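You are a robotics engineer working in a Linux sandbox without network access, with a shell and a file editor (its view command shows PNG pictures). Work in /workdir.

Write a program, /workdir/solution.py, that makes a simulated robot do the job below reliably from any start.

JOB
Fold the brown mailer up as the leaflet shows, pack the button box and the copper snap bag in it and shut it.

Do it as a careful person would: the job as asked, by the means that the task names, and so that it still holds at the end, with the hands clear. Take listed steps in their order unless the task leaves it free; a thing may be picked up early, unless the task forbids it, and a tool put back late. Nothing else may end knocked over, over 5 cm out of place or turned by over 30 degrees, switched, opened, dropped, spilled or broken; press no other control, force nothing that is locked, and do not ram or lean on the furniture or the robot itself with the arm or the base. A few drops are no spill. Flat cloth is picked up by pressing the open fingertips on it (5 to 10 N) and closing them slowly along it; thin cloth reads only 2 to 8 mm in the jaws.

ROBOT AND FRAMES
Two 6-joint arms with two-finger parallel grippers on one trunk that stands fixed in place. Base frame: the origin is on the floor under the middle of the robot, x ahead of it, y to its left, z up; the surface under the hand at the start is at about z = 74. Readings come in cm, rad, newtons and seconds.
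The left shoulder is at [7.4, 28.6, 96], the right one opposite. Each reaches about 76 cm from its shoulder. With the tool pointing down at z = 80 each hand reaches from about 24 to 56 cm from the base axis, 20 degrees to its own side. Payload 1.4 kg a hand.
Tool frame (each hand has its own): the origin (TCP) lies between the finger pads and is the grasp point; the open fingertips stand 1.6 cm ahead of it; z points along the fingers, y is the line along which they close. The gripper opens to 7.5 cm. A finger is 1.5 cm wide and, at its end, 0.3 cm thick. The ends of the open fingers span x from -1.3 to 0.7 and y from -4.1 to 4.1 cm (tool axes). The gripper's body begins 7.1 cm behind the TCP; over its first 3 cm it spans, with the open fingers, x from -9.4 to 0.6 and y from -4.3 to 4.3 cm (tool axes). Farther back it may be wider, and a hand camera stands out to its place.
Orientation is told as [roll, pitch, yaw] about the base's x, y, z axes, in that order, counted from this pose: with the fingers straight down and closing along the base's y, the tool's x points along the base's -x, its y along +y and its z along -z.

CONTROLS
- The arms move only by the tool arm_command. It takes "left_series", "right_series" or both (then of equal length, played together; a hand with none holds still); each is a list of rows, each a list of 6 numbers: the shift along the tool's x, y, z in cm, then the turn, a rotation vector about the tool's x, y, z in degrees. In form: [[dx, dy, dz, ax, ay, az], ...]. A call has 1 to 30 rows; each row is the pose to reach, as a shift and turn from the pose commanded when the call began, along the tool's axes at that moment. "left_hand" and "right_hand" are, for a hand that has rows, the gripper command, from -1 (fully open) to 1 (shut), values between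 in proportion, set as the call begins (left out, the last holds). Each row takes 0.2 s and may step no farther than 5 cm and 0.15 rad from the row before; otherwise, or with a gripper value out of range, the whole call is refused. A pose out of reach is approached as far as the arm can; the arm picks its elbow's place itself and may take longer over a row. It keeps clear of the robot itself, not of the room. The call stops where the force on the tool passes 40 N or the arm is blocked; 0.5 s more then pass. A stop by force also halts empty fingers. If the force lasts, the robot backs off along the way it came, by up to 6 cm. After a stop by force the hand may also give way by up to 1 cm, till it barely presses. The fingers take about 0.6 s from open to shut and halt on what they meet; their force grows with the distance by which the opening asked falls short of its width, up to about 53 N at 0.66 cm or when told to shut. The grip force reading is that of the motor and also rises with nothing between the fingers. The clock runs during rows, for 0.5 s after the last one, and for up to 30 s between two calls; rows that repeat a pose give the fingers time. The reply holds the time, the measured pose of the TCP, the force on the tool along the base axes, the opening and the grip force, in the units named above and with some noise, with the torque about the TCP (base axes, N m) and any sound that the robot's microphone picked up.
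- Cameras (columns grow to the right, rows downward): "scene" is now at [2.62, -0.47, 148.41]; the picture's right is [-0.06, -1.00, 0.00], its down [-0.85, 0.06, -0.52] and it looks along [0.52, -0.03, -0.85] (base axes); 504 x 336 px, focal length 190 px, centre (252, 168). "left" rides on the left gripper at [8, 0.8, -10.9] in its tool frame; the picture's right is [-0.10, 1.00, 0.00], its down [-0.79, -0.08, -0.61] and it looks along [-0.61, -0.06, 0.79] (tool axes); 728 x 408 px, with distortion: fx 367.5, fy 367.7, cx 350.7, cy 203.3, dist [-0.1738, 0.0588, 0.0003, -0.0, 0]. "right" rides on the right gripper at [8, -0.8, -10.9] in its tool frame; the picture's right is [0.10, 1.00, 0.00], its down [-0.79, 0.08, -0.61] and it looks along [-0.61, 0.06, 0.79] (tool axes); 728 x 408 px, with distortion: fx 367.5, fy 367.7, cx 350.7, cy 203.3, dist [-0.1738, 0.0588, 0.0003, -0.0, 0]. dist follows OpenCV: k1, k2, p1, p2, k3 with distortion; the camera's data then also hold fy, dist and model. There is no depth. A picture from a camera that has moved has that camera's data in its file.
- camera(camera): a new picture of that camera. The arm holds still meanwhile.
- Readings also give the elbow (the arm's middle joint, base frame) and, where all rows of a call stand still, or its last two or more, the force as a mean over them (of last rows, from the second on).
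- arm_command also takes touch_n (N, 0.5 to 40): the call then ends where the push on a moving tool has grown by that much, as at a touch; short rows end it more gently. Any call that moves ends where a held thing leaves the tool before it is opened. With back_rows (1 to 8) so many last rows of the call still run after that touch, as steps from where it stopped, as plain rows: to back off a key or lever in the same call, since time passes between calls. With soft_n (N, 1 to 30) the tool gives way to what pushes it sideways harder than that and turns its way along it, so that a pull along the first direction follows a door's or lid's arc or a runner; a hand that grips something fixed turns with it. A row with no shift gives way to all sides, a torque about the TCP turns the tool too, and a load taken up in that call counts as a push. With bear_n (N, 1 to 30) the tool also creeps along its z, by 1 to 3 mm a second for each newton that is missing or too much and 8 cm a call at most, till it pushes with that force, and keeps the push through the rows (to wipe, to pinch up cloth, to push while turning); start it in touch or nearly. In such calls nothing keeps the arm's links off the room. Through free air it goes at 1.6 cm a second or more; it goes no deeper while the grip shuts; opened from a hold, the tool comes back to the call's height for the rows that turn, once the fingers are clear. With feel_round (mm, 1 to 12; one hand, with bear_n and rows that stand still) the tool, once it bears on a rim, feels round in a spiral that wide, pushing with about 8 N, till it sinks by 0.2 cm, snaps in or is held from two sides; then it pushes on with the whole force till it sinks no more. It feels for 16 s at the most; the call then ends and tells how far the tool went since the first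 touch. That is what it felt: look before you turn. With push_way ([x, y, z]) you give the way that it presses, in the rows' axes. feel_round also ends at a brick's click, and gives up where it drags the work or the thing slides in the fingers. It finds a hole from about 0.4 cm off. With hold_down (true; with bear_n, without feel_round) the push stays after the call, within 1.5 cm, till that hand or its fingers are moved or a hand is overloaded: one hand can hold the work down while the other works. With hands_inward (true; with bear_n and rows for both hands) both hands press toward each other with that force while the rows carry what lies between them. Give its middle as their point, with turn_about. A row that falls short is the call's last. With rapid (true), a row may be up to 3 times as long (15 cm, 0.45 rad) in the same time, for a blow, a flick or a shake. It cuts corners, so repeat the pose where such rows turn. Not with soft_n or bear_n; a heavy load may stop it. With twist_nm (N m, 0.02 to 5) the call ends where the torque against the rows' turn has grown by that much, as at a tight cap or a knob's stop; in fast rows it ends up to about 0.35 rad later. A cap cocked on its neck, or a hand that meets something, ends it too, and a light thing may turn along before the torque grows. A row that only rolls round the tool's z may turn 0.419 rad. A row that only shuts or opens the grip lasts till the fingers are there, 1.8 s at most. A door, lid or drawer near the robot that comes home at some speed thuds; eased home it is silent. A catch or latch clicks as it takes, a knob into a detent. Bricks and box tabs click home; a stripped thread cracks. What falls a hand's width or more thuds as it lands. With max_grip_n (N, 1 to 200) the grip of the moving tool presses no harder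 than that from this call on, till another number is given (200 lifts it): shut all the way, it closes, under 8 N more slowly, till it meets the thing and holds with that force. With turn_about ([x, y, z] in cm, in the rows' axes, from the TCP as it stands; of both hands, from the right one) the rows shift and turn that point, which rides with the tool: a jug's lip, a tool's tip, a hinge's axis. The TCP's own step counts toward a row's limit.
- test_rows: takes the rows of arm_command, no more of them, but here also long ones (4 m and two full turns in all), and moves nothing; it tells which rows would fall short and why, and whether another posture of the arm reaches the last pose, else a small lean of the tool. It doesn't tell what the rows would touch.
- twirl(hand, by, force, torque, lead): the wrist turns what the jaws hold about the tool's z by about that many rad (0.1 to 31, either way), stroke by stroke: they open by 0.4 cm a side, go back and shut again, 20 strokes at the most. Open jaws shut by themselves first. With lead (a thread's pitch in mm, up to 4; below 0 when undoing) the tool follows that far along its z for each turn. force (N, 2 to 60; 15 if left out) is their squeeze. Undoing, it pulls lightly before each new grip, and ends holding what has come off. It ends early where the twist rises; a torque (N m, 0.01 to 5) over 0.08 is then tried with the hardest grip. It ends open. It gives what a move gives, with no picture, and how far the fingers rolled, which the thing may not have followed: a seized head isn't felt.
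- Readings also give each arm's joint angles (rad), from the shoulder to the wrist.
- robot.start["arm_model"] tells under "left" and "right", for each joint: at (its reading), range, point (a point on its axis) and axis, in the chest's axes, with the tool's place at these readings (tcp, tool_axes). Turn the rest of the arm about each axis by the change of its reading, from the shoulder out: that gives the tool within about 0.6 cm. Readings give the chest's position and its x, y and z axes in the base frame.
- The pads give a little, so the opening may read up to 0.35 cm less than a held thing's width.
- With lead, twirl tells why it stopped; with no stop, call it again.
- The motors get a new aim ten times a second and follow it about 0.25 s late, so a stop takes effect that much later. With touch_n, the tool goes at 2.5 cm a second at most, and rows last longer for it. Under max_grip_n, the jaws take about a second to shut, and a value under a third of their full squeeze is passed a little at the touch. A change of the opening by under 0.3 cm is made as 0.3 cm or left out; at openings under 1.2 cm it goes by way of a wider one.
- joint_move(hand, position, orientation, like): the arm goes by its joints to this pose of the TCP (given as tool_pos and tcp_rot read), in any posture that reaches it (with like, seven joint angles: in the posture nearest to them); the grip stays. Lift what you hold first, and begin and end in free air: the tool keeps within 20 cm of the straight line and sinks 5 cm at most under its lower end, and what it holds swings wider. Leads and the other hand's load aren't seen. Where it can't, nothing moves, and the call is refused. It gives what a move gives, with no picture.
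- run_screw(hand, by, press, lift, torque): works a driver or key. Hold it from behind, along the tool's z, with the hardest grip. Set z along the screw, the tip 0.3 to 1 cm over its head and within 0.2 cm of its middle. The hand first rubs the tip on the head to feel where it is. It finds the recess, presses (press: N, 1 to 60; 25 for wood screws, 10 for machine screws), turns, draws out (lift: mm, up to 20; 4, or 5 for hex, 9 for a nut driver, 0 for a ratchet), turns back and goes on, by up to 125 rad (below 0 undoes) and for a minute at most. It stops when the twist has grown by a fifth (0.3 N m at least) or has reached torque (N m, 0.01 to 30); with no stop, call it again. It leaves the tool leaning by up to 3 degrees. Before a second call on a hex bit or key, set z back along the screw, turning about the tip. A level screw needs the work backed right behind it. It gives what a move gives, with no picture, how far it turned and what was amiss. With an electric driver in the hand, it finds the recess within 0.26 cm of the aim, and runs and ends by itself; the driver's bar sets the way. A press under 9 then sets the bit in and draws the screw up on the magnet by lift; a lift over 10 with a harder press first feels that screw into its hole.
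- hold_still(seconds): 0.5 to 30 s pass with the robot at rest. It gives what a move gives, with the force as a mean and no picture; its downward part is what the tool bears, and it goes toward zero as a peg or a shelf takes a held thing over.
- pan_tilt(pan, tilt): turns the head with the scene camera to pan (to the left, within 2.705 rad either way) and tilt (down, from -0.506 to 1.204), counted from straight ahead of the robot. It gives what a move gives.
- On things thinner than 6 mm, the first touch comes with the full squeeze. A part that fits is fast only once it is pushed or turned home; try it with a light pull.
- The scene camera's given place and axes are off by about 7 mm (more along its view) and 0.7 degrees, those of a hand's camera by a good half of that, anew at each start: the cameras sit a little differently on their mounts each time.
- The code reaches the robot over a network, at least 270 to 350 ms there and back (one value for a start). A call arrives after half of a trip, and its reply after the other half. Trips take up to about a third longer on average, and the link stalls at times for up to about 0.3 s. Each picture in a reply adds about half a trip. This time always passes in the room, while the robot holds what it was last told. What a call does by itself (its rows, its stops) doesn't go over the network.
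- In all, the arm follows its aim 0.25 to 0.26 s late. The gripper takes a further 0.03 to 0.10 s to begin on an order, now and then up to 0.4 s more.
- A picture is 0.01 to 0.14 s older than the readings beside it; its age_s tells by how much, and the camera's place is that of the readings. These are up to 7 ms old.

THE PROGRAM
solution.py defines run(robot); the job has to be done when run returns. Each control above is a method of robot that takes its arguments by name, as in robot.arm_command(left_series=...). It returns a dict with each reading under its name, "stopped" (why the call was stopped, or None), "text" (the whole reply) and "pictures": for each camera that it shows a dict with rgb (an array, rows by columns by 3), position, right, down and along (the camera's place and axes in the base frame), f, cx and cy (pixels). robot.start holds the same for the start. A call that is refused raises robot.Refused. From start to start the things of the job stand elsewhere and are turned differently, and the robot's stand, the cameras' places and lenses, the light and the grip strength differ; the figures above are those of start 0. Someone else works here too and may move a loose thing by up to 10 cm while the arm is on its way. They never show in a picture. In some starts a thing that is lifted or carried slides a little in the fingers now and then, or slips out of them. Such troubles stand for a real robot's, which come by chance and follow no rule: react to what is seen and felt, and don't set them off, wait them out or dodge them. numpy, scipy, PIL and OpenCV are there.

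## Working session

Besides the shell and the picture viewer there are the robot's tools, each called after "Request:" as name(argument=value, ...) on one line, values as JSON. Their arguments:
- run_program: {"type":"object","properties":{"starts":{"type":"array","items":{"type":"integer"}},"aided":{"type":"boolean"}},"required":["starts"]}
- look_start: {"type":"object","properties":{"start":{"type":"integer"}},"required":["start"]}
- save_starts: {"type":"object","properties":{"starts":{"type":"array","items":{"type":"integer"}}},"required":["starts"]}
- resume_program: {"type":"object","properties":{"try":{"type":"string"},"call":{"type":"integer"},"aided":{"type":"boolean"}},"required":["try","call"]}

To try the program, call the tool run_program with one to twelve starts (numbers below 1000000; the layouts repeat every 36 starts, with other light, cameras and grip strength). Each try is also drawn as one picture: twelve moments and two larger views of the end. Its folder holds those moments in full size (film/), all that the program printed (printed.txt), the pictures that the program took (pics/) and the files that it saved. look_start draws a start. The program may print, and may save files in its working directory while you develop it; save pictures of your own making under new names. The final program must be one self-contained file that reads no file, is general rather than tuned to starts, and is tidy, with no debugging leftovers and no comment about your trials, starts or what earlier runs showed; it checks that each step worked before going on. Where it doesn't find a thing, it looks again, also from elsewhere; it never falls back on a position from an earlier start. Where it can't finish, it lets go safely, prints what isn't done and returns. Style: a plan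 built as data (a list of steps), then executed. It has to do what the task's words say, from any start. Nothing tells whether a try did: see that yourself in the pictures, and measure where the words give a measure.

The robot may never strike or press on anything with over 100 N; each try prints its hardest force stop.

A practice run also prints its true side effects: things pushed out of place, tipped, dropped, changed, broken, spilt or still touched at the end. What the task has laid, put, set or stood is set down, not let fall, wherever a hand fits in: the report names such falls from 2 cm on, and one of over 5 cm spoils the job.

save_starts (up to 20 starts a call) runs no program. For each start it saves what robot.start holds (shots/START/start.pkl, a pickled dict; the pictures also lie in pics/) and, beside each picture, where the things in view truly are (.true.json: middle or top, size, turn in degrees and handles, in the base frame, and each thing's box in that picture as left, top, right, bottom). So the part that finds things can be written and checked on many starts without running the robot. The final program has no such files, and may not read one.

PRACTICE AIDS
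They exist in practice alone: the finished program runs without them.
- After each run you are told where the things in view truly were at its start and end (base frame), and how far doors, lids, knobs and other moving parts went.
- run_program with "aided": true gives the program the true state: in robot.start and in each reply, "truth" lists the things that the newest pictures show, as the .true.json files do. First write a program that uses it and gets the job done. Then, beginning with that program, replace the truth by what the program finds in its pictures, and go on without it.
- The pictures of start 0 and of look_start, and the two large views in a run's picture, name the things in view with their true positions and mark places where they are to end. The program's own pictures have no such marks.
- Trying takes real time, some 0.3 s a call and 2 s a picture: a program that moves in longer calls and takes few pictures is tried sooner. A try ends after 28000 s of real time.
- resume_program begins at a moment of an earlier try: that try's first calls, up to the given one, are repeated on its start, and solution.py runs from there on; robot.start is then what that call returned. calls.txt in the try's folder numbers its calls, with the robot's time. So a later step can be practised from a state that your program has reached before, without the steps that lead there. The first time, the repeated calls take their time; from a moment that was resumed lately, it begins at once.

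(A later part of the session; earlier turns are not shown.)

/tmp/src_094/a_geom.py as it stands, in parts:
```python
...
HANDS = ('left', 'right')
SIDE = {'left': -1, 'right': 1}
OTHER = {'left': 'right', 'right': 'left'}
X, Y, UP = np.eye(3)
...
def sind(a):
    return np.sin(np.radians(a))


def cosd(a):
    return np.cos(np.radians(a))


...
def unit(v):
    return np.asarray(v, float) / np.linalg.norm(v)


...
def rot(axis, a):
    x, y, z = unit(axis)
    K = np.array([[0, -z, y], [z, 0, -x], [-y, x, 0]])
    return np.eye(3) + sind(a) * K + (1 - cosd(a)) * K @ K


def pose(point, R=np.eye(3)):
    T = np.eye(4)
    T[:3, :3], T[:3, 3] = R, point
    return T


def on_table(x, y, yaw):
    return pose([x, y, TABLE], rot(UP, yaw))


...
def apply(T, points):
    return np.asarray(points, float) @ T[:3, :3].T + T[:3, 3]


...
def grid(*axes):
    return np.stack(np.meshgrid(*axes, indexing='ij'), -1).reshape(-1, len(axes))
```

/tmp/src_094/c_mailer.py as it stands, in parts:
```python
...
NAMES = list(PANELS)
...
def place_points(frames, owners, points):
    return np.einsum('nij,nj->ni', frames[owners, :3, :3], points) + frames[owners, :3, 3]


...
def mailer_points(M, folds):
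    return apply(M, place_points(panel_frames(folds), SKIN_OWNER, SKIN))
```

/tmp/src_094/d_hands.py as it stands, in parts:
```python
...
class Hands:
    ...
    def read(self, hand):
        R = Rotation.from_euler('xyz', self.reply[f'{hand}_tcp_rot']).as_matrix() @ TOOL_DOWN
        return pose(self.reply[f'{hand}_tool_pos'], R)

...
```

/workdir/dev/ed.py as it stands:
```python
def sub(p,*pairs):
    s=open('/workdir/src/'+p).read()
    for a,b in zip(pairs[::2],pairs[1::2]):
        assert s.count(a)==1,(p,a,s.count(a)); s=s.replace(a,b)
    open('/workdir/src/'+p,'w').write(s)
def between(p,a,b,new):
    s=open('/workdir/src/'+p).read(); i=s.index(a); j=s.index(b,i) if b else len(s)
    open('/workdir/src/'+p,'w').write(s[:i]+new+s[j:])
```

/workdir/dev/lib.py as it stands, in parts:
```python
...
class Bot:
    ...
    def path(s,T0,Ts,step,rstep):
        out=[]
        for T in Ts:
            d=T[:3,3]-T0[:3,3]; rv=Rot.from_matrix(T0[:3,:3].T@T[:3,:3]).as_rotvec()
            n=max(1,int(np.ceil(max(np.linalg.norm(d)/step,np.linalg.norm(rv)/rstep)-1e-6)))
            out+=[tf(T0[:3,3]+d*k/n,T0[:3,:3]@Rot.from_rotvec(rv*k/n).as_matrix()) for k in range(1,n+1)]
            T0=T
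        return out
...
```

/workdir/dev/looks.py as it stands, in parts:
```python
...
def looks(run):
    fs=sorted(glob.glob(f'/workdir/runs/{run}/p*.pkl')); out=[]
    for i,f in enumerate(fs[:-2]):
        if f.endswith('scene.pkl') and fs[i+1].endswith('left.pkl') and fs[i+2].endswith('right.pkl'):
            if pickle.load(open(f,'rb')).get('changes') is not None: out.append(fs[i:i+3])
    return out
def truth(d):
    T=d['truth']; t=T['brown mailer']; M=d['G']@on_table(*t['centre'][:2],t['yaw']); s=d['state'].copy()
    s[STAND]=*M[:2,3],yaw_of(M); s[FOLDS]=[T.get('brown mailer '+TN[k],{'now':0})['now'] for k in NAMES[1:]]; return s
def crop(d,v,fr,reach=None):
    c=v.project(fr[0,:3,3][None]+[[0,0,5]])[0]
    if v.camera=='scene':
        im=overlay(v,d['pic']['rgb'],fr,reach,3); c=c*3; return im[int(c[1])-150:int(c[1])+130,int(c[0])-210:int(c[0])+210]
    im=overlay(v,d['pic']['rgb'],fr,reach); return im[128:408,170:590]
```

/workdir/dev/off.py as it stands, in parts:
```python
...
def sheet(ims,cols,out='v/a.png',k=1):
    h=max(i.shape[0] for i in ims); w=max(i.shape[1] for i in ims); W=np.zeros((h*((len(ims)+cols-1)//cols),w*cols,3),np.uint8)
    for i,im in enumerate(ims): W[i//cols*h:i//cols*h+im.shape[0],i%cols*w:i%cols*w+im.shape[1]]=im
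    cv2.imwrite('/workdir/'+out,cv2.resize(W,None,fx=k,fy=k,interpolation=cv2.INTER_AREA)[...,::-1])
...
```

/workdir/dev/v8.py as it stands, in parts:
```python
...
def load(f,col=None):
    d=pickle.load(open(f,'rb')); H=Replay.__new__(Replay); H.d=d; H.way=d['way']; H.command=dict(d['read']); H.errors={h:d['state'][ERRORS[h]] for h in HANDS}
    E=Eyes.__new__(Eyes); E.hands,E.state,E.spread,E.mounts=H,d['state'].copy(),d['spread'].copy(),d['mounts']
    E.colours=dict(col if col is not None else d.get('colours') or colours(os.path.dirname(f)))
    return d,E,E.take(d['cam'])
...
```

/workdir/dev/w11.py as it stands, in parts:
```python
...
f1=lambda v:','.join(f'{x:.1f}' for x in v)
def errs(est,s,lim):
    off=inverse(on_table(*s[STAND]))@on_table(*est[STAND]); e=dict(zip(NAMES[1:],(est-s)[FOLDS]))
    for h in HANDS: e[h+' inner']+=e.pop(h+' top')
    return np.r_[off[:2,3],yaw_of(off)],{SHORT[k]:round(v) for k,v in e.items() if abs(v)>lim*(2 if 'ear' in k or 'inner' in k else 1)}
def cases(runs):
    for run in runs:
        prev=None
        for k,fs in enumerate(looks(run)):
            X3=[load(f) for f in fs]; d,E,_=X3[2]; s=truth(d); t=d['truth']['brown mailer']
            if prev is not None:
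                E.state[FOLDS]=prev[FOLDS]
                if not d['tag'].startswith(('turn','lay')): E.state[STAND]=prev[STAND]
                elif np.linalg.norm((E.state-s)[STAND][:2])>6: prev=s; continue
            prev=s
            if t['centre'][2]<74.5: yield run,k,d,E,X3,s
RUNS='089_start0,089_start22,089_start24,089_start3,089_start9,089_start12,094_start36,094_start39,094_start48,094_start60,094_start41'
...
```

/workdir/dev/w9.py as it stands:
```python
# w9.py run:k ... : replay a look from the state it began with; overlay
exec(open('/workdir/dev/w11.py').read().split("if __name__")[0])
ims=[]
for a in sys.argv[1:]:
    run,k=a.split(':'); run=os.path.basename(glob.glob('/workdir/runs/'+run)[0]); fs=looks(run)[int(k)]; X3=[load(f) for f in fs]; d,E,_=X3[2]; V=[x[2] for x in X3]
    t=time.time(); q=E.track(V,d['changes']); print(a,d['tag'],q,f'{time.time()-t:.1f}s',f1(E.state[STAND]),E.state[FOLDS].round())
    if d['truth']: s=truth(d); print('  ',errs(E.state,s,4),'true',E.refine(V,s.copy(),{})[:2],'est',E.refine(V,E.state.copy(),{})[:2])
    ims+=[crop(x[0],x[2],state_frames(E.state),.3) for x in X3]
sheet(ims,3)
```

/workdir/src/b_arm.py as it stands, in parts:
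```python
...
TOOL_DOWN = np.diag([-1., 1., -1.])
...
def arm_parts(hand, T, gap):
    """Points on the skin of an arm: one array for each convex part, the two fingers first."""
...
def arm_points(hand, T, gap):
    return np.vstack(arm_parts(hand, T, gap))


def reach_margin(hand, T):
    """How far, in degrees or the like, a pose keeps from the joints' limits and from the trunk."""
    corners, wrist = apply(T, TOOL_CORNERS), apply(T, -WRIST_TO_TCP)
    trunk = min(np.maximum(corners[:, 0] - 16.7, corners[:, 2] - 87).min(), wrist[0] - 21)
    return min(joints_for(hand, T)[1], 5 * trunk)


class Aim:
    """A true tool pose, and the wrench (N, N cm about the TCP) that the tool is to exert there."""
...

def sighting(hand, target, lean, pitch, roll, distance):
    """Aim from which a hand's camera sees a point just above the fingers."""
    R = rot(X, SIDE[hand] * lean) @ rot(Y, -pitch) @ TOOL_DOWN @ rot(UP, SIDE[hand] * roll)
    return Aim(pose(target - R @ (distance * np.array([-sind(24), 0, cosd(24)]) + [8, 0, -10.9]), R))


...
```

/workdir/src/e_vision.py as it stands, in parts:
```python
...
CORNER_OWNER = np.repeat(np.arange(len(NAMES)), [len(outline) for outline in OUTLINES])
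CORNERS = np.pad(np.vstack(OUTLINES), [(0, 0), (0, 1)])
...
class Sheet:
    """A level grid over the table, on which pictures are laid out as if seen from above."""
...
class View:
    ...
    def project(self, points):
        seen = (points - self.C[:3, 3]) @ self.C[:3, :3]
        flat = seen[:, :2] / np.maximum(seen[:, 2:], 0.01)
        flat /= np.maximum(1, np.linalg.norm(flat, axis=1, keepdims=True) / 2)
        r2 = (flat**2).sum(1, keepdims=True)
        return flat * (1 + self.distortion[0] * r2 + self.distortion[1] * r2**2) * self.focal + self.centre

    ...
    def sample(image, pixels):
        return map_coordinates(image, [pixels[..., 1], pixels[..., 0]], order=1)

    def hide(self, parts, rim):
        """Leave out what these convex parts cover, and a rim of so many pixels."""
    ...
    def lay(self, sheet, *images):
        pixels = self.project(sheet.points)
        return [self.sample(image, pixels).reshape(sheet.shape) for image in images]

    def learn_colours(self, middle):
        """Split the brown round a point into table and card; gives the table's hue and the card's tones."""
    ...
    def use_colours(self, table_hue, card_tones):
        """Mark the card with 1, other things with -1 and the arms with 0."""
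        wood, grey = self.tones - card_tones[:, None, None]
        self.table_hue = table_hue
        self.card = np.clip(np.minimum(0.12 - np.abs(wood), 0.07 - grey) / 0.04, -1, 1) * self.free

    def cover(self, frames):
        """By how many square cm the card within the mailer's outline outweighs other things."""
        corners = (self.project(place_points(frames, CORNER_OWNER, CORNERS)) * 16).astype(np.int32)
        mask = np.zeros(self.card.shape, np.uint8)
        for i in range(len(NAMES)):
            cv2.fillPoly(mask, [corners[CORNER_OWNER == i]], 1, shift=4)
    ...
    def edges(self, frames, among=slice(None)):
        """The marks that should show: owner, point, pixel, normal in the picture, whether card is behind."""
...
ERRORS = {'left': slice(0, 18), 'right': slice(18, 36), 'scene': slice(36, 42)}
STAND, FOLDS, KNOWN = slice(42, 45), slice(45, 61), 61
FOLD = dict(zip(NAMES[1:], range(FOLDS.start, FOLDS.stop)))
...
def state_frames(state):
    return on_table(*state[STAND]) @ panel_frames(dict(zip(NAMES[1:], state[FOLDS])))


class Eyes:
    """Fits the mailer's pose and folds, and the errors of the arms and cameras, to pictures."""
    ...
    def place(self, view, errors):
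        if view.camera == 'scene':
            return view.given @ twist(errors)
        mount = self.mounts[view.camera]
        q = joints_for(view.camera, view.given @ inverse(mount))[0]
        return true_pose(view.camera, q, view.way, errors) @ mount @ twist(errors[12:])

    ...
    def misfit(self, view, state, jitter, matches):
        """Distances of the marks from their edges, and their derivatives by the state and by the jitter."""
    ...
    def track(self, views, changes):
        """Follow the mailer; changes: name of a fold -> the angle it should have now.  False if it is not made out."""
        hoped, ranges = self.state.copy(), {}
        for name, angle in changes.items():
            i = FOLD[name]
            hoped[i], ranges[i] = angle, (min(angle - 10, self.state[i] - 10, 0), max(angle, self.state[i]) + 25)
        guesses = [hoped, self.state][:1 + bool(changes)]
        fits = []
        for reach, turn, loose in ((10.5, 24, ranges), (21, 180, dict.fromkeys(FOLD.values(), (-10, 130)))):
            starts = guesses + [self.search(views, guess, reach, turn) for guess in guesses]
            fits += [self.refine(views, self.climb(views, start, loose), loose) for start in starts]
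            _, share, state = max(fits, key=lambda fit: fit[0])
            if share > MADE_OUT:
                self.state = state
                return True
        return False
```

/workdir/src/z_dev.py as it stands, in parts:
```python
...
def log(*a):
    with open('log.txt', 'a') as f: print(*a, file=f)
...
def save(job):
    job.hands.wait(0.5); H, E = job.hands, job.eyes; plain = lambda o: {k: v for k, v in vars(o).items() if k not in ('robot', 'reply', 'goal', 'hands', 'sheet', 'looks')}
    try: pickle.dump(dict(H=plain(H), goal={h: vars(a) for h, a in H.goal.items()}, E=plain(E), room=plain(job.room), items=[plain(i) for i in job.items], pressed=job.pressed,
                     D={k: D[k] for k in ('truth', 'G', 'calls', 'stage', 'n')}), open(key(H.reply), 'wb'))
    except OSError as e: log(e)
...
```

```bash
cd /workdir; for s in 36 39 48 52 70; do echo "== $s"; cut -c1-150 runs/098_start$s/steps.txt | tail -n 12; done; grep seek runs/098_start58/log.txt | head -8
```

```text
== 36
[240] roll right wall in: 90 91 89 off 0.0,-0.2,0.0  
[260] fold left wall up: 48 53 off -0.1,-0.2,0.1 {'Lbaea': -5} 
[283] roll left wall in: 90 91 88 off -0.1,-0.1,-0.3  
[301] pack button box:  off -0.1,-0.0,-0.3  
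[319] pack copper snap bag:  off -0.1,-0.0,-0.4  
[337] fold right wing: 99 off -0.1,0.1,-0.6  
[357] fold tuck flap: 46 off -0.0,0.2,-0.6  
[377] fold tuck flap: 62 off -0.1,0.0,-0.7  
[390] turn box to face robot:  off -0.1,0.2,-0.1 {'tu': -5} 
[408] fold left wing: 93 off -0.1,0.2,-0.1  
[422] shut lid: 92 88 off -0.0,0.1,0.8  
[431] press lid home: 92 88 off 0.0,0.1,0.5  
== 39
[205] fold right wall up: 49 55 off 0.1,-0.1,-0.4  
[229] roll right wall in: 90 89 90 off 0.1,-0.1,-0.7  
[249] fold left wall up: 49 56 off 0.1,-0.1,-0.2  
[272] roll left wall in: 90 85 94 off 0.0,-0.0,0.0 {'Lto': 4, 'Lin': -5} 
[290] pack button box:  off 0.1,-0.1,0.1 {'Lto': 4, 'Lin': -5} 
[308] pack copper snap bag:  off 0.1,-0.0,-0.3 {'Lto': 4, 'Lin': -5} 
[326] fold right wing: 97 off -0.1,0.4,-1.0 {'Lto': 4, 'Lin': -5} 
[346] fold tuck flap: 46 off -0.2,0.3,-0.2 {'Lto': 4, 'Lin': -5} 
[366] fold tuck flap: 62 off -0.0,0.1,-1.0 {'Lto': 4, 'Lin': -5} 
[384] fold left wing: 98 off -0.0,0.1,-0.3 {'Lto': 4, 'Lin': -5} 
[398] shut lid: 91 88 off 0.1,0.0,0.4 {'Lto': 4, 'Lin': -5} 
[407] press lid home: 92 88 off -0.0,-0.0,0.5 {'Lto': 4, 'Lin': -5} 
== 48
[228] roll right wall in: 90 85 94 off 0.1,-0.3,-0.2 {'Rto': 5, 'Rin': -5} 
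[241] turn box to face robot:  off 0.0,-0.2,-0.5 {'Rto': 5, 'Rin': -5} 
[261] fold left wall up: 46 51 off -0.0,-0.2,-0.1 {'Lto': 6, 'Lbaea': -8, 'Rto': 5, 'Rin': -5} 
[284] roll left wall in: 90 88 91 off -0.0,-0.2,-0.4 {'Rto': 5, 'Rin': -5} 
[302] pack button box:  off 0.2,-0.2,-0.5 {'Rto': 5, 'Rin': -5} 
[320] pack copper snap bag:  off 0.1,-0.2,-0.6 {'Rto': 5, 'Rin': -5} 
[338] fold right wing: 98 off 0.0,0.1,-0.4 {'Rto': 5, 'Rin': -5} 
[358] fold tuck flap: 46 off 0.0,0.1,-0.6 {'Rto': 5, 'Rin': -5} 
[378] fold tuck flap: 61 off 0.0,0.2,-0.2 {'Rto': 5, 'Rin': -5} 
[396] fold left wing: 92 off -0.0,0.2,-0.9 {'Rto': 5, 'Rin': -5} 
[410] shut lid: 91 88 off -0.0,0.0,-0.2 {'Rto': 5, 'Rin': -5} 
[419] press lid home: 92 88 off -0.0,-0.0,0.3 {'Rto': 5, 'Rin': -5} 
== 52
[138] turn box to face robot:  off 0.1,-0.0,0.1  
[161] fold left ears in: 84 81 off 0.1,-0.1,-0.2  
[184] fold right ears in: 86 81 off 0.1,-0.0,0.3  
[204] fold right wall up: 46 50 off 0.2,-0.1,-0.1 {'li': -6, 'Rbaea': -8} 
[227] roll right wall in: 90 88 91 off 0.1,0.1,0.7 {'li': -5} 
[251] fold left wall up: 49 52 off 0.2,0.2,0.3 {'Rwi': 6} 
[278] roll left wall in: 90 94 86 off 0.2,0.4,1.1 {'tu': -5, 'Rwi': 7} 
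[295] turn box to face robot:  off 0.1,0.5,0.2 {'Rwi': 5} 
[306] lay button box ready:   
[328] pack button box:  off 0.0,0.3,0.3 {'Rwi': 4} 
[350] pack copper snap bag:  off 0.2,1.5,-1.3 {'li': 7, 'tu': -4, 'Rwi': 7} 
[368] fold right wing: 97 off 0.0,1.1,1.7 {'li': 6, 'tu': -5, 'Rwi': -8} 
== 70
[194] fold right wall up: 46 49 off 0.1,0.1,-0.7 {'Rto': 5, 'Rbaea': -8} 
[217] roll right wall in: 90 88 92 off -0.1,-0.0,-0.0  
[237] fold left wall up: 49 51 off -0.2,-0.0,-0.7  
[260] roll left wall in: 90 88 92 off -0.1,0.1,0.4  
[279] pack button box:  off -0.1,0.1,0.0  
[290] lay copper snap bag re:   
[308] pack copper snap bag:  off -0.1,-0.0,-0.3  
[326] fold right wing: 93 off -0.1,0.1,-0.9  
[346] fold tuck flap: 47 off -0.1,0.2,-0.2 {'tu': -4} 
[366] fold tuck flap: 61 off -0.1,0.2,-0.6  
[384] fold left wing: 86 off 0.0,0.4,-0.4 {'li': 5, 'tu': -4} 
[402] fold left wing: 102 off 0.0,0.4,1.0  
   seek button box scene 0.87 65.5,-25.5 56 off 0.3,-0.4 -3
   seek copper snap bag scene 0.76 36.0,23.0 -103 off 0.1,-2.4 172
   seek copper snap bag left 0.74 34.8,23.5 -94 off -0.4,-2.1 -179
   seek copper snap bag left 0.67 35.2,26.0 84 off -0.0,0.4 -1
   seek copper snap bag left 0.76 34.8,23.5 -94 off -0.4,-2.1 -179
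   seek copper snap bag left 0.68 35.0,26.0 84 off -0.2,0.4 -1
   seek copper snap bag left 0.76 34.7,23.7 -97 off -0.5,-2.0 178
   seek copper snap bag left 0.67 35.0,26.0 88 off -0.2,0.4 3
```

```bash
cd /workdir; python3 dev/w9.py 098_start52:-2 098_start52:-1 098_start70:-2 098_start70:-1
```

```text
098_start52:-2 fold the tuck flap False 15.6s 46.4,0.0,-90.2 [89. 89.  6.  8. 90. 90. 90. 89. 89.  3. 90. 90. 90. 90. 89. 89.]
   (array([-0.02,  0.29,  0.73]), {'li': 6, 'tu': -37, 'Rwi': -8}) true (np.float64(457.6031241099736), np.float64(0.7976694915254238)) est (np.float64(426.1108189792185), np.float64(0.7471143756558237))
098_start52:-1 fold the tuck flap False 13.7s 46.4,0.0,-90.2 [89. 89.  6.  8. 90. 90. 90. 89. 89.  3. 90. 90. 90. 90. 89. 89.]
   (array([-0.02,  0.29,  0.73]), {'li': 6, 'tu': -37, 'Rwi': -8}) true (np.float64(307.2867423197505), np.float64(0.6896103896103896)) est (np.float64(304.2313473184679), np.float64(0.6706192358366272))
098_start70:-2 shut the lid False 16.2s 45.4,-1.5,-85.8 [ 90.  90.   4.  50.  90.  90.  90.  89.  89. 103.  90.  90.  90.  90.  89.  95.]
   (array([ 0.12, -0.13,  1.04]), {'li': -88, 'tu': -39}) true (np.float64(117.64770807933496), np.float64(0.6544303797468355)) est (np.float64(-441.7357637505859), np.float64(0.40298507462686567))
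098_start70:-1 shut the lid False 15.1s 45.4,-1.5,-85.8 [ 90.  90.   4.  50.  90.  90.  90.  89.  89. 103.  90.  90.  90.  90.  89.  95.]
   (array([ 0.12, -0.13,  1.04]), {'li': -88, 'tu': -39}) true (np.float64(28.265838989295844), np.float64(0.48633879781420764)) est (np.float64(-384.18265107944814), np.float64(0.28188775510204084))
```

View /workdir/v/a.png

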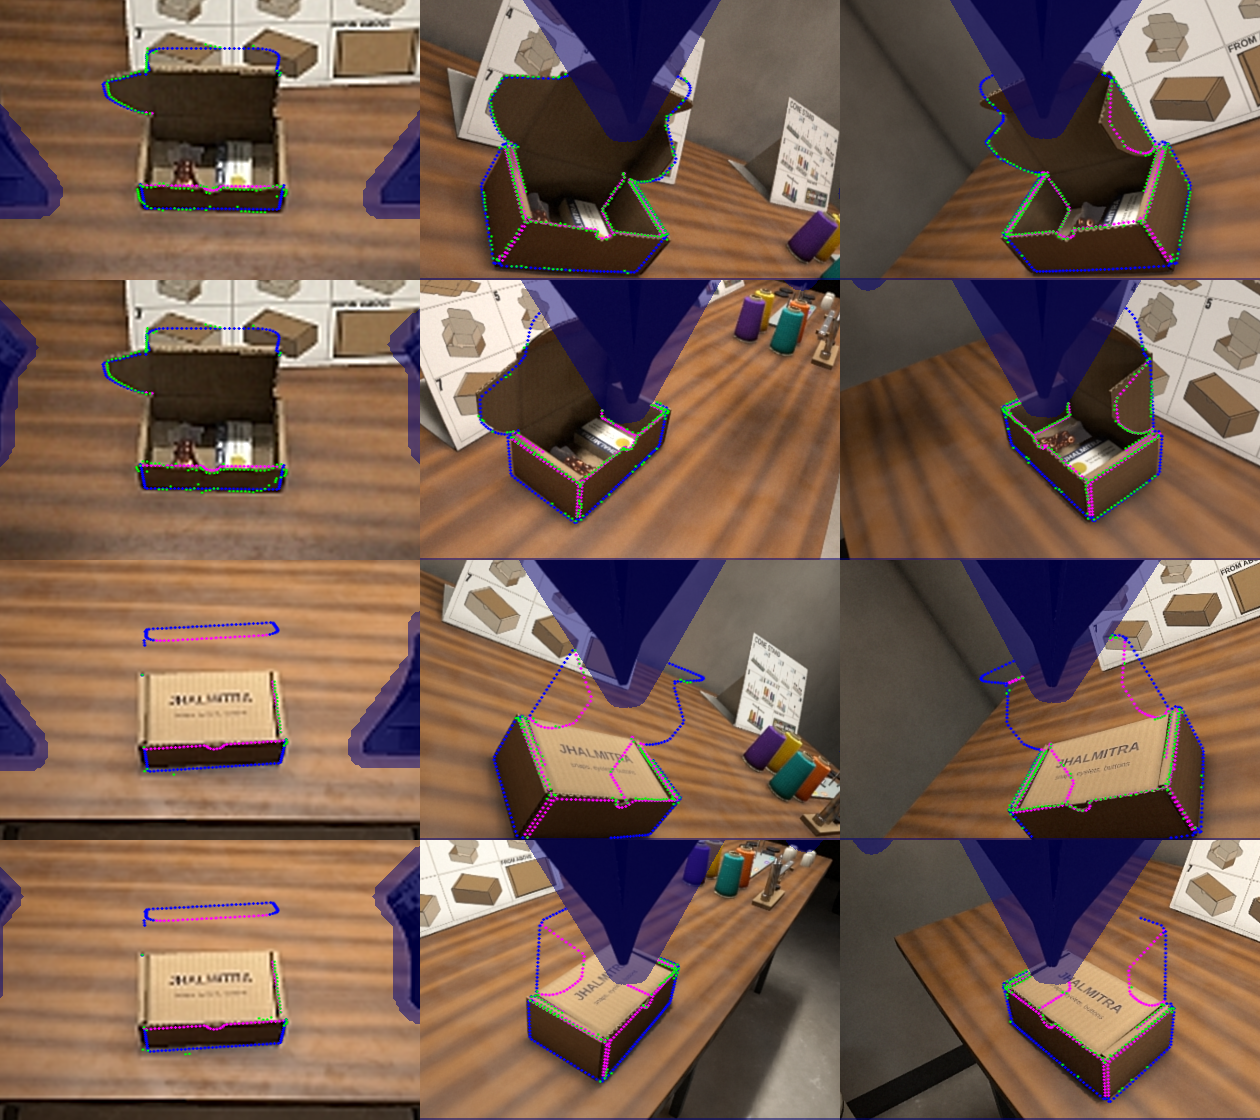

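```bash
cd /workdir; cat dev/v8.py; cat > dev/w24.py <<'E'
exec(open('/workdir/dev/w11.py').read().split("if __name__")[0])
ims=[]
for a in sys.argv[1:]:
    run,k=a.split(':'); run=os.path.basename(glob.glob('/workdir/runs/'+run)[0]); fs=looks(run)[int(k)]; X3=[load(f) for f in fs]; d,E,_=X3[2]; s=truth(d); fr=state_frames(s)
    for dd,_,v in X3:
        dd['pic']=dict(dd['pic'],rgb=np.uint8(np.dstack([127+127*v.card]*3))); ims.append(crop(dd,v,fr))
sheet(ims,3,k=.8)
E
python3 dev/w24.py 098_start52:-2 098_start52:-1 098_start70:-2 098_start70:-1
```

```text
exec(open('/workdir/dev/off.py').read())
COL={}
def colours(run):
    if run not in COL:
        COL[run]={}; src=run
        while not glob.glob(src+'/p001*'): src=sorted(r for r in glob.glob('/workdir/runs/*_'+run.split('_')[-1]) if glob.glob(r+'/p001*'))[-1]
        for f in sorted(glob.glob(src+'/p00[123]*.pkl')):
            d,E,v=load(f,{}); COL[run][d['cam']]=v.learn_colours([45,0] if d['cam']=='scene' else apply(on_table(*d['state'][STAND]),[0,6,0]))
    return COL[run]
def load(f,col=None):
    d=pickle.load(open(f,'rb')); H=Replay.__new__(Replay); H.d=d; H.way=d['way']; H.command=dict(d['read']); H.errors={h:d['state'][ERRORS[h]] for h in HANDS}
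    E=Eyes.__new__(Eyes); E.hands,E.state,E.spread,E.mounts=H,d['state'].copy(),d['spread'].copy(),d['mounts']
    E.colours=dict(col if col is not None else d.get('colours') or colours(os.path.dirname(f)))
    return d,E,E.take(d['cam'])
def ortho(d,v,S): return np.stack(v.lay(S,*np.moveaxis(d['pic']['rgb'].astype(np.float32),2,0)),-1).astype(np.uint8)
```

View /workdir/v/a.png

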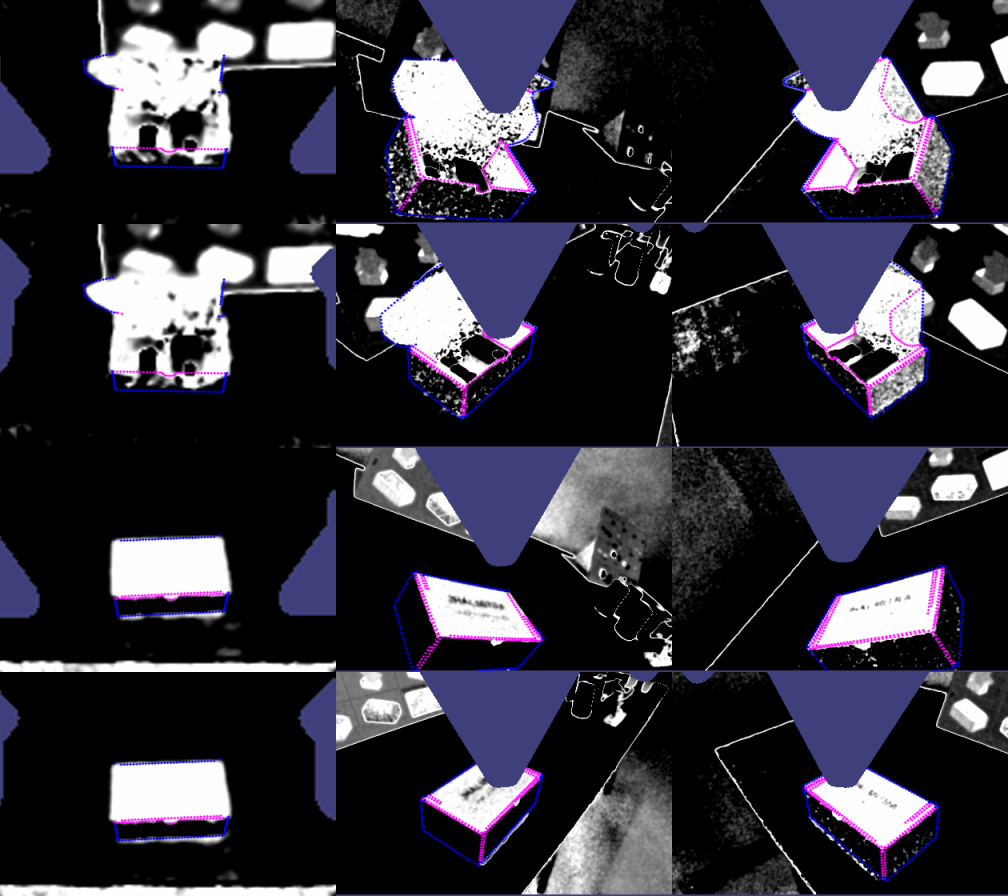

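```bash
cd /workdir; cat > dev/w25.py <<'E'
exec(open('/workdir/dev/w11.py').read().split("if __name__")[0])
RUNS+=',098_start36,098_start39,098_start48,098_start52,098_start70'
rng=np.random.default_rng(0); OUT=[]
for run in RUNS.split(','):
    L=looks(run)
    f0={c:sorted(glob.glob(f'/workdir/runs/{run}/p00[123]_{c}.pkl'))[0] for c in ('scene','left','right')}
    ref={}
    for c,f in f0.items():
        d,E,v=load(f,{}); th,ct=v.learn_colours([45,0] if c=='scene' else apply(on_table(*d['state'][STAND]),[0,6,0]))
        hue,blue,free,light=v.lay(Sheet([45,0],30,2),v.hue,v.blue,v.free,v.light); ok=(free>.5)&(abs(hue-th)<.02)&(blue<-.25)
        ref[c]=th,np.median(blue[ok]),np.median(light[ok]),*ct
    for k,fs in enumerate(L):
        if k<3 or k%2 and k<len(L)-2: continue
        for f in fs:
            d,E,v=load(f); s=truth(d); fr=state_frames(s)
            if d['truth']['brown mailer']['centre'][2]>74.5: continue
            corners=(v.project(place_points(fr,CORNER_OWNER,CORNERS))*16).astype(np.int32); mask=np.zeros(v.hue.shape,np.uint8)
            for i in range(len(NAMES)): cv2.fillPoly(mask,[corners[CORNER_OWNER==i]],1,shift=4)
            r=2 if v.camera=='scene' else 6; K=np.ones((2*r+1,)*2,np.uint8); inn=cv2.erode(mask,K)>0; out=(cv2.dilate(mask,K)==0)&(cv2.dilate(mask,K,iterations=5)>0)
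            if 'pack' in d['tag'] or 'wing' in d['tag'] or 'fold the tuck' in d['tag']:
                m2=np.zeros_like(mask); cv2.fillConvexPoly(m2,cv2.convexHull(v.project(apply(on_table(*s[STAND]),grid([-7,7],[-4.5,4.5],[0,2.2]))).astype(np.int32)),1); inn&=m2==0
            for lab,m in ((1,inn),(0,out)):
                y,x=np.nonzero(m&(v.free>.5))
                if len(y)<50: continue
                j=rng.choice(len(y),300); y,x=y[j],x[j]
                th,tb,tl,c0,c1=ref[v.camera]
                hue,blue,free,light=v.lay(Sheet(s[STAND][:2],25,1),v.hue,v.blue,v.free,v.light); ok=(free>.5)&(abs(hue-th)<.04)&(blue<-.25); tl2=np.median(light[ok])
                OUT.append(np.c_[np.full(300,lab),np.full(300,RUNS.split(',').index(run)),np.full(300,v.camera=='scene'),v.hue[y,x]-th,v.blue[y,x]-tb,gaussian_filter(v.light,.8)[y,x]-tl,v.tones[0][y,x]-c0,v.tones[1][y,x]-c1,v.card[y,x],np.full(300,tl2-tl)])
np.save('/tmp/pix.npy',np.vstack(OUT))
E
time python3 dev/w25.py; python3 - <<'E'
import numpy as np,cv2
P=np.load('/tmp/pix.npy'); print(P.shape,np.percentile(P[:,9],[0,10,50,90,100]))
ims=[]
def h(P,a,b,ra,rb):
    im=np.zeros((300,400,3))
    for lab,ch in ((1,1),(0,2)):
        Q=P[P[:,0]==lab]; H=np.histogram2d(Q[:,b],Q[:,a],[100,100],[rb,ra])[0]; im[...,ch]=cv2.resize(np.log1p(H)[::-1]/np.log(300),(400,300),interpolation=0)
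    im=np.uint8(np.clip(im,0,1)*255)
    for x in np.arange(-1,1,.1):
        k=int((x-ra[0])/(ra[1]-ra[0])*400); cv2.line(im,(k,290),(k,300 ),(255,255,255)); cv2.putText(im,f'{x:.1f}',(k-10,285),0,.3,(255,255,255))
    for y in np.arange(-3,2,.5):
        k=300-int((y-rb[0])/(rb[1]-rb[0])*300); cv2.putText(im,f'{y:.1f}',(0,k+3),0,.3,(255,255,255))
    return im
rows=[np.hstack([h(Q,6,5,(-.4,.6),(-2.2,1.2)),h(Q,3,5,(-.2,.5),(-2.2,1.2)),h(Q,4,5,(-.4,.9),(-2.2,1.2))]) for Q in (P[P[:,2]==1],P[P[:,2]==0])]
cv2.imwrite('/workdir/v/a.png',np.vstack(rows))
E
```

```text
(271800, 10) [-0.56591988 -0.14365149 -0.02832556  0.08866358  0.19594431]
real	0m24.879s
user	0m23.666s
sys	0m1.141s
```

View /workdir/v/a.png

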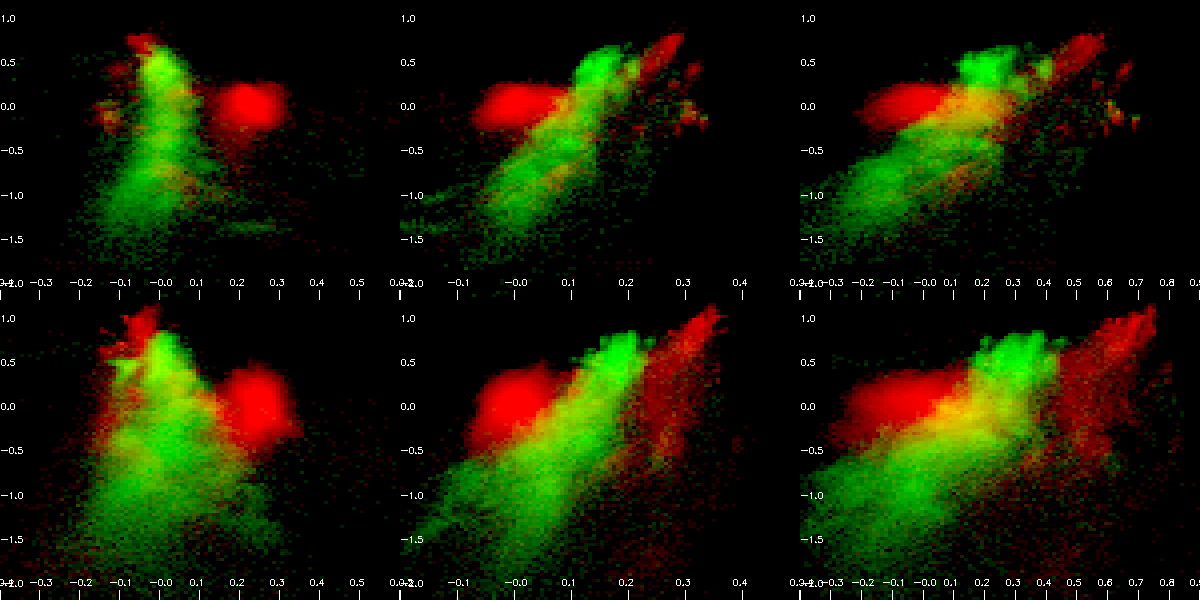

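```bash
cd /workdir; python3 - <<'E'
import numpy as np
P=np.load('/tmp/pix.npy'); lab=P[:,0]>0
for sc in (1,0):
  Q=P[P[:,2]==sc]; lab=Q[:,0]>0
  for t in (9,.8,.7,.6,.5,.4):
    dark=(Q[:,9]-t-Q[:,5])/.12
    c=np.clip(np.minimum(np.maximum((.12-abs(Q[:,6]))/.04,dark),(.07-Q[:,7])/.04),-1,1)
    print(sc,t,f'card {c[lab].mean():.2f} other {c[~lab].mean():.2f}','worst runs',np.sort([c[lab&(Q[:,1]==r)].mean() for r in np.unique(Q[:,1])])[:3].round(2),np.sort([c[~lab&(Q[:,1]==r)].mean() for r in np.unique(Q[:,1])])[-3:].round(2))
E
```

```text
1 9 card 0.92 other -0.86 worst runs [0.7  0.8  0.84] [-0.77 -0.75 -0.73]
1 0.8 card 0.95 other -0.85 worst runs [0.8  0.83 0.84] [-0.77 -0.75 -0.73]
1 0.7 card 0.95 other -0.85 worst runs [0.8  0.84 0.84] [-0.76 -0.75 -0.73]
1 0.6 card 0.96 other -0.85 worst runs [0.8  0.84 0.85] [-0.76 -0.75 -0.72]
1 0.5 card 0.96 other -0.84 worst runs [0.8  0.84 0.85] [-0.75 -0.74 -0.72]
1 0.4 card 0.96 other -0.84 worst runs [0.8  0.84 0.85] [-0.75 -0.73 -0.72]
0 9 card 0.83 other -0.82 worst runs [0.64 0.66 0.72] [-0.74 -0.63 -0.62]
0 0.8 card 0.89 other -0.81 worst runs [0.76 0.76 0.82] [-0.72 -0.62 -0.61]
0 0.7 card 0.90 other -0.81 worst runs [0.77 0.77 0.84] [-0.72 -0.62 -0.61]
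0 0.6 card 0.91 other -0.80 worst runs [0.77 0.78 0.86] [-0.71 -0.61 -0.61]
0 0.5 card 0.92 other -0.79 worst runs [0.78 0.79 0.87] [-0.69 -0.6  -0.6 ]
0 0.4 card 0.93 other -0.77 worst runs [0.79 0.81 0.88] [-0.64 -0.59 -0.58]
```

```bash
cd /workdir; python3 - <<'E'
exec(open('dev/ed.py').read())
sub('e_vision.py','''        """Mark the card with 1, other things with -1 and the arms with 0."""
        wood, grey = self.tones - card_tones[:, None, None]
        self.table_hue = table_hue
        self.card = np.clip(np.minimum(0.12 - np.abs(wood), 0.07 - grey) / 0.04, -1, 1) * self.free
''','''        """Mark the card with 1, other things with -1 and the arms with 0.

        Upright card in the shade is lit by the table and takes its tone, but it is much darker.
        """
        wood, grey = self.tones - card_tones[:, None, None]
        table = (wood > 0.15) & (grey < 0) & (self.free > 0.5)
        dark = np.median(self.light[table] if table.any() else 0) - 0.55 - gaussian_filter(self.light, 0.8)
        self.table_hue = table_hue
        self.card = np.clip(np.minimum(np.maximum(0.12 - np.abs(wood), dark / 3), 0.07 - grey) / 0.04, -1, 1) * self.free
''')
sub('e_vision.py','''        fits = []
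''','''        fits = [self.refine(views, hoped, ranges)]
''')
E
cat > dev/w26.py <<'E'
# replay looks exactly from the state they began with
exec(open('/workdir/dev/w11.py').read().split("if __name__")[0])
Q=[];ALL=[]
_r=Eyes.refine
def refine(self,*a):
    r=_r(self,*a); FITS.append(r); return r
Eyes.refine=refine
for run in sys.argv[1].split(','):
    for k,fs in eval('list(enumerate(looks(run)))[%s]'%(sys.argv[2] if len(sys.argv)>2 else ':')):
        X3=[load(f) for f in fs]; d,E,_=X3[2]; V=[x[2] for x in X3]; FITS=[]
        ok=E.track(V,d['changes']); q=max(FITS,key=lambda f:f[0])[1]
        if not d['truth']: print(run[4:],k,d['tag'][:20],ok,f'{q:.2f}'); continue
        o,w=errs(E.state,truth(d),5); Q.append(q); ALL.append(o)
        if w or (abs(o)>[.5,.5,1.6]).any() or q<.68: print(run[4:],k,d['tag'][:20],ok,f1(o),w,f'q {q:.2f}',[round(f[0]) for f in FITS])
ALL=np.array(ALL); print(len(Q),np.percentile(Q,[0,2,10,50,90]),np.median(abs(ALL),0),np.percentile(abs(ALL),90,0))
E
export OMP_NUM_THREADS=1; (python3 dev/w26.py 098_start52,098_start36,098_start39 > /tmp/o1 2>&1 & python3 dev/w26.py 098_start70,098_start48,094_start41 > /tmp/o2 2>&1; wait); cat /tmp/o1 /tmp/o2
```

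```text
start52 0 survey True 0.2,0.7,0.1 {} q 0.93 [2627, 2627, 2627]
start52 22 fold the right wing True 0.1,0.1,0.2 {'tu': -5} q 0.95 [1224, 1227, 1227, 1217, 1227]
start52 23 fold the tuck flap True 0.0,-0.1,-0.5 {'tu': -42} q 0.90 [1071, 1114, 1116, 1114, 1118]
start52 24 fold the tuck flap True 0.0,-0.1,-0.5 {'tu': -41} q 0.89 [813, 844, 844, 844, 844]
start36 21 turn the box to face True -0.0,0.2,-0.1 {'tu': -5} q 0.94 [1181, 1183, 1183]
start36 23 shut the lid True -0.0,0.1,0.9 {'tu': -10} q 0.95 [869, 883, 849, 881, 844]
start36 24 press the lid home True -0.1,0.1,0.4 {'tu': -9} q 0.97 [869, 887, 885, 884, 883]
start39 0 survey True -0.6,-0.7,0.7 {} q 0.89 [2022, 2022, 2022]
72 [0.8  0.81 0.84 0.89 0.95] [0.06 0.12 0.27] [0.11 0.27 0.69]
start70 22 shut the lid True 0.0,0.1,-0.8 {'li': 7, 'tu': -16} q 0.90 [740, 757, 662, 757, 662]
start48 0 survey True 1.0,0.7,0.9 {} q 0.91 [2596, 2596, 2596]
start41 15 fold the right wing  True 0.1,-0.0,0.1 {'tu': -18} q 0.88 [804, 802, 809, 801, 792]
start41 16 fold the right wing  True -0.0,-0.1,-0.1 {'tu': -14} q 0.89 [802, 801, 793, 801, 793]
start41 17 fold the right wing  True 0.1,-0.1,-0.2 {'tu': -20} q 0.88 [783, 798, 795, 798, 795]
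start41 18 fold the right wing  True 0.1,-0.1,0.1 {'tu': -22} q 0.88 [802, 804, 802, 791, 803]
start41 19 fold the right wing  True 0.1,-0.1,-0.5 {'tu': -20} q 0.88 [806, 808, 796, 808, 800]
start41 20 fold the right wing  True 0.0,-0.1,0.3 {'tu': -22} q 0.87 [800, 804, 806, 804, 806]
start41 22 shut the lid True 0.0,-0.1,-0.6 {'tu': -15} q 0.95 [324, 821, 767, 828, 626]
start41 23 press the lid home True 0.1,-0.1,-0.3 {'li': 7, 'tu': -14} q 0.92 [756, 803, 803, 803, 803]
70 [0.72 0.74 0.85 0.89 0.95] [0.05 0.11 0.34] [0.13 0.24 0.74]
```

```bash
cd /workdir; python3 - <<'E'
exec(open('dev/ed.py').read())
sub('b_arm.py','''def sighting(hand, target, lean, pitch, roll, distance):
    """Aim from which a hand's camera sees a point just above the fingers."""
    R = rot(X, SIDE[hand] * lean) @ rot(Y, -pitch) @ TOOL_DOWN @ rot(UP, SIDE[hand] * roll)
    return Aim(pose(target - R @ (distance * np.array([-sind(24), 0, cosd(24)]) + [8, 0, -10.9]), R))
''','''def sighting(hand, target, lean, pitch, roll, distance, ray=(-0.445, 0)):
    """Aim from which a hand's camera sees a point along a ray: by default just past the fingertips."""
    R = rot(X, SIDE[hand] * lean) @ rot(Y, -pitch) @ TOOL_DOWN @ rot(UP, SIDE[hand] * roll)
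    return Aim(pose(target - R @ (distance * unit([ray[0], SIDE[hand] * ray[1], 1]) + [8, 0, -10.9]), R))
''')
E
cat > dev/w27.py <<'E'
exec(open('/workdir/dev/w11.py').read().split("if __name__")[0])
fs=looks('098_start52')[23]; X3=[load(f) for f in fs]; d,E,_=X3[2]; s0=truth(d); V=[x[2] for x in X3]
def states():
    for tu,lw,rw,x,y,t in ((20,0,95,43.5,0,0),(45,0,95,46,2,6),(62,93,95,42,-2,-6),(62,93,95,46,0,0)):
        s=s0.copy(); s[STAND]=x,y,-90+t; s[FOLD['tuck']]=tu; s[FOLD['left wing']]=lw; s[FOLD['right wing']]=rw; yield s
S=list(states()); FR=[state_frames(s) for s in S]; pts=np.vstack([mailer_points(on_table(*s[STAND]),dict(zip(NAMES[1:],s[FOLDS])))[::5] for s in S]); tree=cKDTree(pts)
free0=np.pad(np.ones(np.array(V[1].hue.shape)-4,np.float32),2); sc=V[0]; scpix=sc.project(pts)
def score(p,show=False):
    aims={h:sighting(h,np.array([46,0,84]),*p[:4],p[4:6]) for h in HANDS}; T=aims['left'].T
    m=reach_margin('left',T); P=arm_points('left',T,0)
    if m<12 or tree.query(P)[0].min()<9 or P[:,2].min()<82 or P[:,1].min()<8: return None
    if cKDTree(sc.project(P[P[:,0]>8])).query(scpix)[0].min()<12: return None
    out=[]
    for s,fr in zip(S,FR):
        info=np.diag(np.where(np.arange(KNOWN)>=45,1/30**2,1/4.)); n=0
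        for h,v in zip(HANDS,V[1:]):
            v.given=aims[h].T@E.mounts[h]; v.C=E.place(v,s[ERRORS[h]]); v.free=free0.copy()
            parts=arm_parts(h,aims[h].T,0); v.hide(parts[:3],12); v.hide(arm_parts(OTHER[h],aims[OTHER[h]].T,0),12)
            own,loc,px,nr,on=v.edges(fr); n+=len(own)
            if len(own)<20: return None
            J=E.misfit(v,s,np.zeros(6),(own,loc,px,nr,None))[1]; info+=J.T@J/9
        idx=[42,43,44]+[FOLD[k] for k in ('lid','tuck','left wing','right wing')]
        out.append(np.r_[np.sqrt(np.diag(np.linalg.inv(info[np.ix_(idx,idx)]))),n])
    out=np.array(out); w=(out[:,3:7]*[1,.7,1.5,1.5]).sum(1)+5*out[:,:2].sum(1)+out[:,2]
    if show: print(np.round(p,2),round(m),T[:3,3].round(),out.round(1),sep='\n')
    return w.mean()+.5*w.max()
for p in ([45,20,-20,38,-.445,0],[25,10,-50,45,-.445,0]): print(score(p,True))
rng=np.random.default_rng(0); R=[]; t=time.time()
lo,hi=np.array([0,-10,-100,26,-1.1,-.7]),np.array([75,60,60,50,-.3,.7])
while time.time()-t<100:
    p=rng.uniform(lo,hi) if time.time()-t<55 else np.clip(sorted(R,key=lambda r:r[0])[rng.integers(6)][1]+rng.normal(0,.05,6)*(hi-lo),lo,hi); w=score(p)
    if w: R.append((w,p))
R.sort(key=lambda r:r[0]); print(len(R))
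for w,p in R[:5]: print(round(w,2),p.round(2))
score(R[0][1],True)
E
python3 dev/w27.py
```

```text
[ 45.    20.   -20.    38.    -0.44   0.  ]
42
[31. 16. 96.]
[[  0.    0.    0.1   0.5   1.5   1.5   0.9 715. ]
 [  0.    0.    0.1   0.5   1.1   1.5   1.  779. ]
 [  0.    0.    0.2   0.4   1.    0.9   0.9 624. ]
 [  0.    0.    0.2   0.5   1.    0.9   0.9 740. ]]
7.561134075738054
None
421
5.07 [22.59 21.99 23.32 28.73 -0.3   0.58]
5.09 [20.37 23.36 17.5  28.08 -0.3   0.56]
5.09 [21.03 24.4  22.52 28.58 -0.35  0.61]
5.1 [22.47 22.32 20.69 28.77 -0.3   0.59]
5.1 [22.86 19.01 26.75 28.91 -0.3   0.54]
[22.59 21.99 23.32 28.73 -0.3   0.58]
42
[37. 16. 89.]
[[  0.    0.    0.1   0.3   0.8   1.    0.6 529. ]
 [  0.    0.    0.1   0.3   0.5   1.2   0.6 744. ]
 [  0.    0.    0.1   0.4   0.6   0.5   0.7 474. ]
 [  0.    0.    0.1   0.3   0.5   0.6   0.6 727. ]]
```

```bash
cd /workdir; python3 - <<'E'
s=open('dev/w27.py').read()
s=s.replace("n+=len(own)\n","n+=50*v.sample(v.free,v.project(pts)).mean()\n").replace("return w.mean()+.5*w.max()","return w.mean()+.5*w.max()+(100-out[:,7].mean())*.15").replace("[0,-10,-100,26,-1.1,-.7]","[0,-10,-100,30,-1.1,-.9]").replace("[75,60,60,50,-.3,.7]","[75,60,60,55,-.1,.9]")
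open('dev/w27.py','w').write(s)
E
python3 dev/w27.py
```

```text
[ 45.    20.   -20.    38.    -0.44   0.  ]
42
[31. 16. 96.]
[[ 0.   0.   0.1  0.5  1.5  1.5  0.9 90.8]
 [ 0.   0.   0.1  0.5  1.1  1.5  1.  90.8]
 [ 0.   0.   0.2  0.4  1.   0.9  0.9 90.8]
 [ 0.   0.   0.2  0.5  1.   0.9  0.9 90.8]]
8.940617489434343
None
616
5.52 [12.34 19.   11.29 30.   -0.6   0.77]
5.57 [15.   17.77 10.44 30.3  -0.58  0.76]
5.57 [14.52 23.45  6.28 30.   -0.56  0.73]
5.57 [12.38 20.33  6.08 30.63 -0.56  0.75]
5.58 [14.17 17.57  4.32 30.   -0.55  0.78]
[12.34 19.   11.29 30.   -0.6   0.77]
40
[35. 16. 88.]
[[ 0.   0.   0.1  0.3  0.8  1.1  0.6 98.1]
 [ 0.   0.   0.1  0.3  0.5  1.3  0.6 98.1]
 [ 0.   0.   0.1  0.3  0.5  0.6  0.7 98.1]
 [ 0.   0.   0.1  0.3  0.5  0.6  0.6 98.1]]
```

```bash
cd /workdir; python3 - <<'E'
s=open('dev/w27.py').read()
s=s[:s.index('for p in ([45')]+'''
for p in ([15,20,10,35,-.55,.7],[20,20,10,35,-.55,.65],[25,20,10,35,-.55,.6],[25,25,0,35,-.55,.6],[30,25,10,35,-.55,.6]): print(score(np.array(p),True))
'''
open('dev/w28.py','w').write(s.replace('out.round(1),sep','out.mean(0).round(1),sep'))
E
python3 dev/w28.py
```

```text
[15.   20.   10.   35.   -0.55  0.7 ]
43
[32. 19. 90.]
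[ 0.   0.   0.1  0.3  0.7  1.1  0.7 99.6]
6.192632535326962
[20.   20.   10.   35.   -0.55  0.65]
39
[32. 19. 89.]
[ 0.   0.   0.1  0.4  0.7  1.1  0.7 99.5]
6.389670497822559
[25.   20.   10.   35.   -0.55  0.6 ]
36
[31. 19. 89.]
[ 0.   0.   0.1  0.4  0.7  1.2  0.7 98.7]
6.699543572207663
[25.   25.    0.   35.   -0.55  0.6 ]
26
[33. 20. 88.]
[ 0.   0.   0.1  0.3  0.7  1.2  0.8 99.4]
6.740627266267842
[30.   25.   10.   35.   -0.55  0.6 ]
18
[30. 18. 86.]
[ 0.   0.   0.1  0.4  0.7  1.2  0.7 98.1]
7.035743517636676
```

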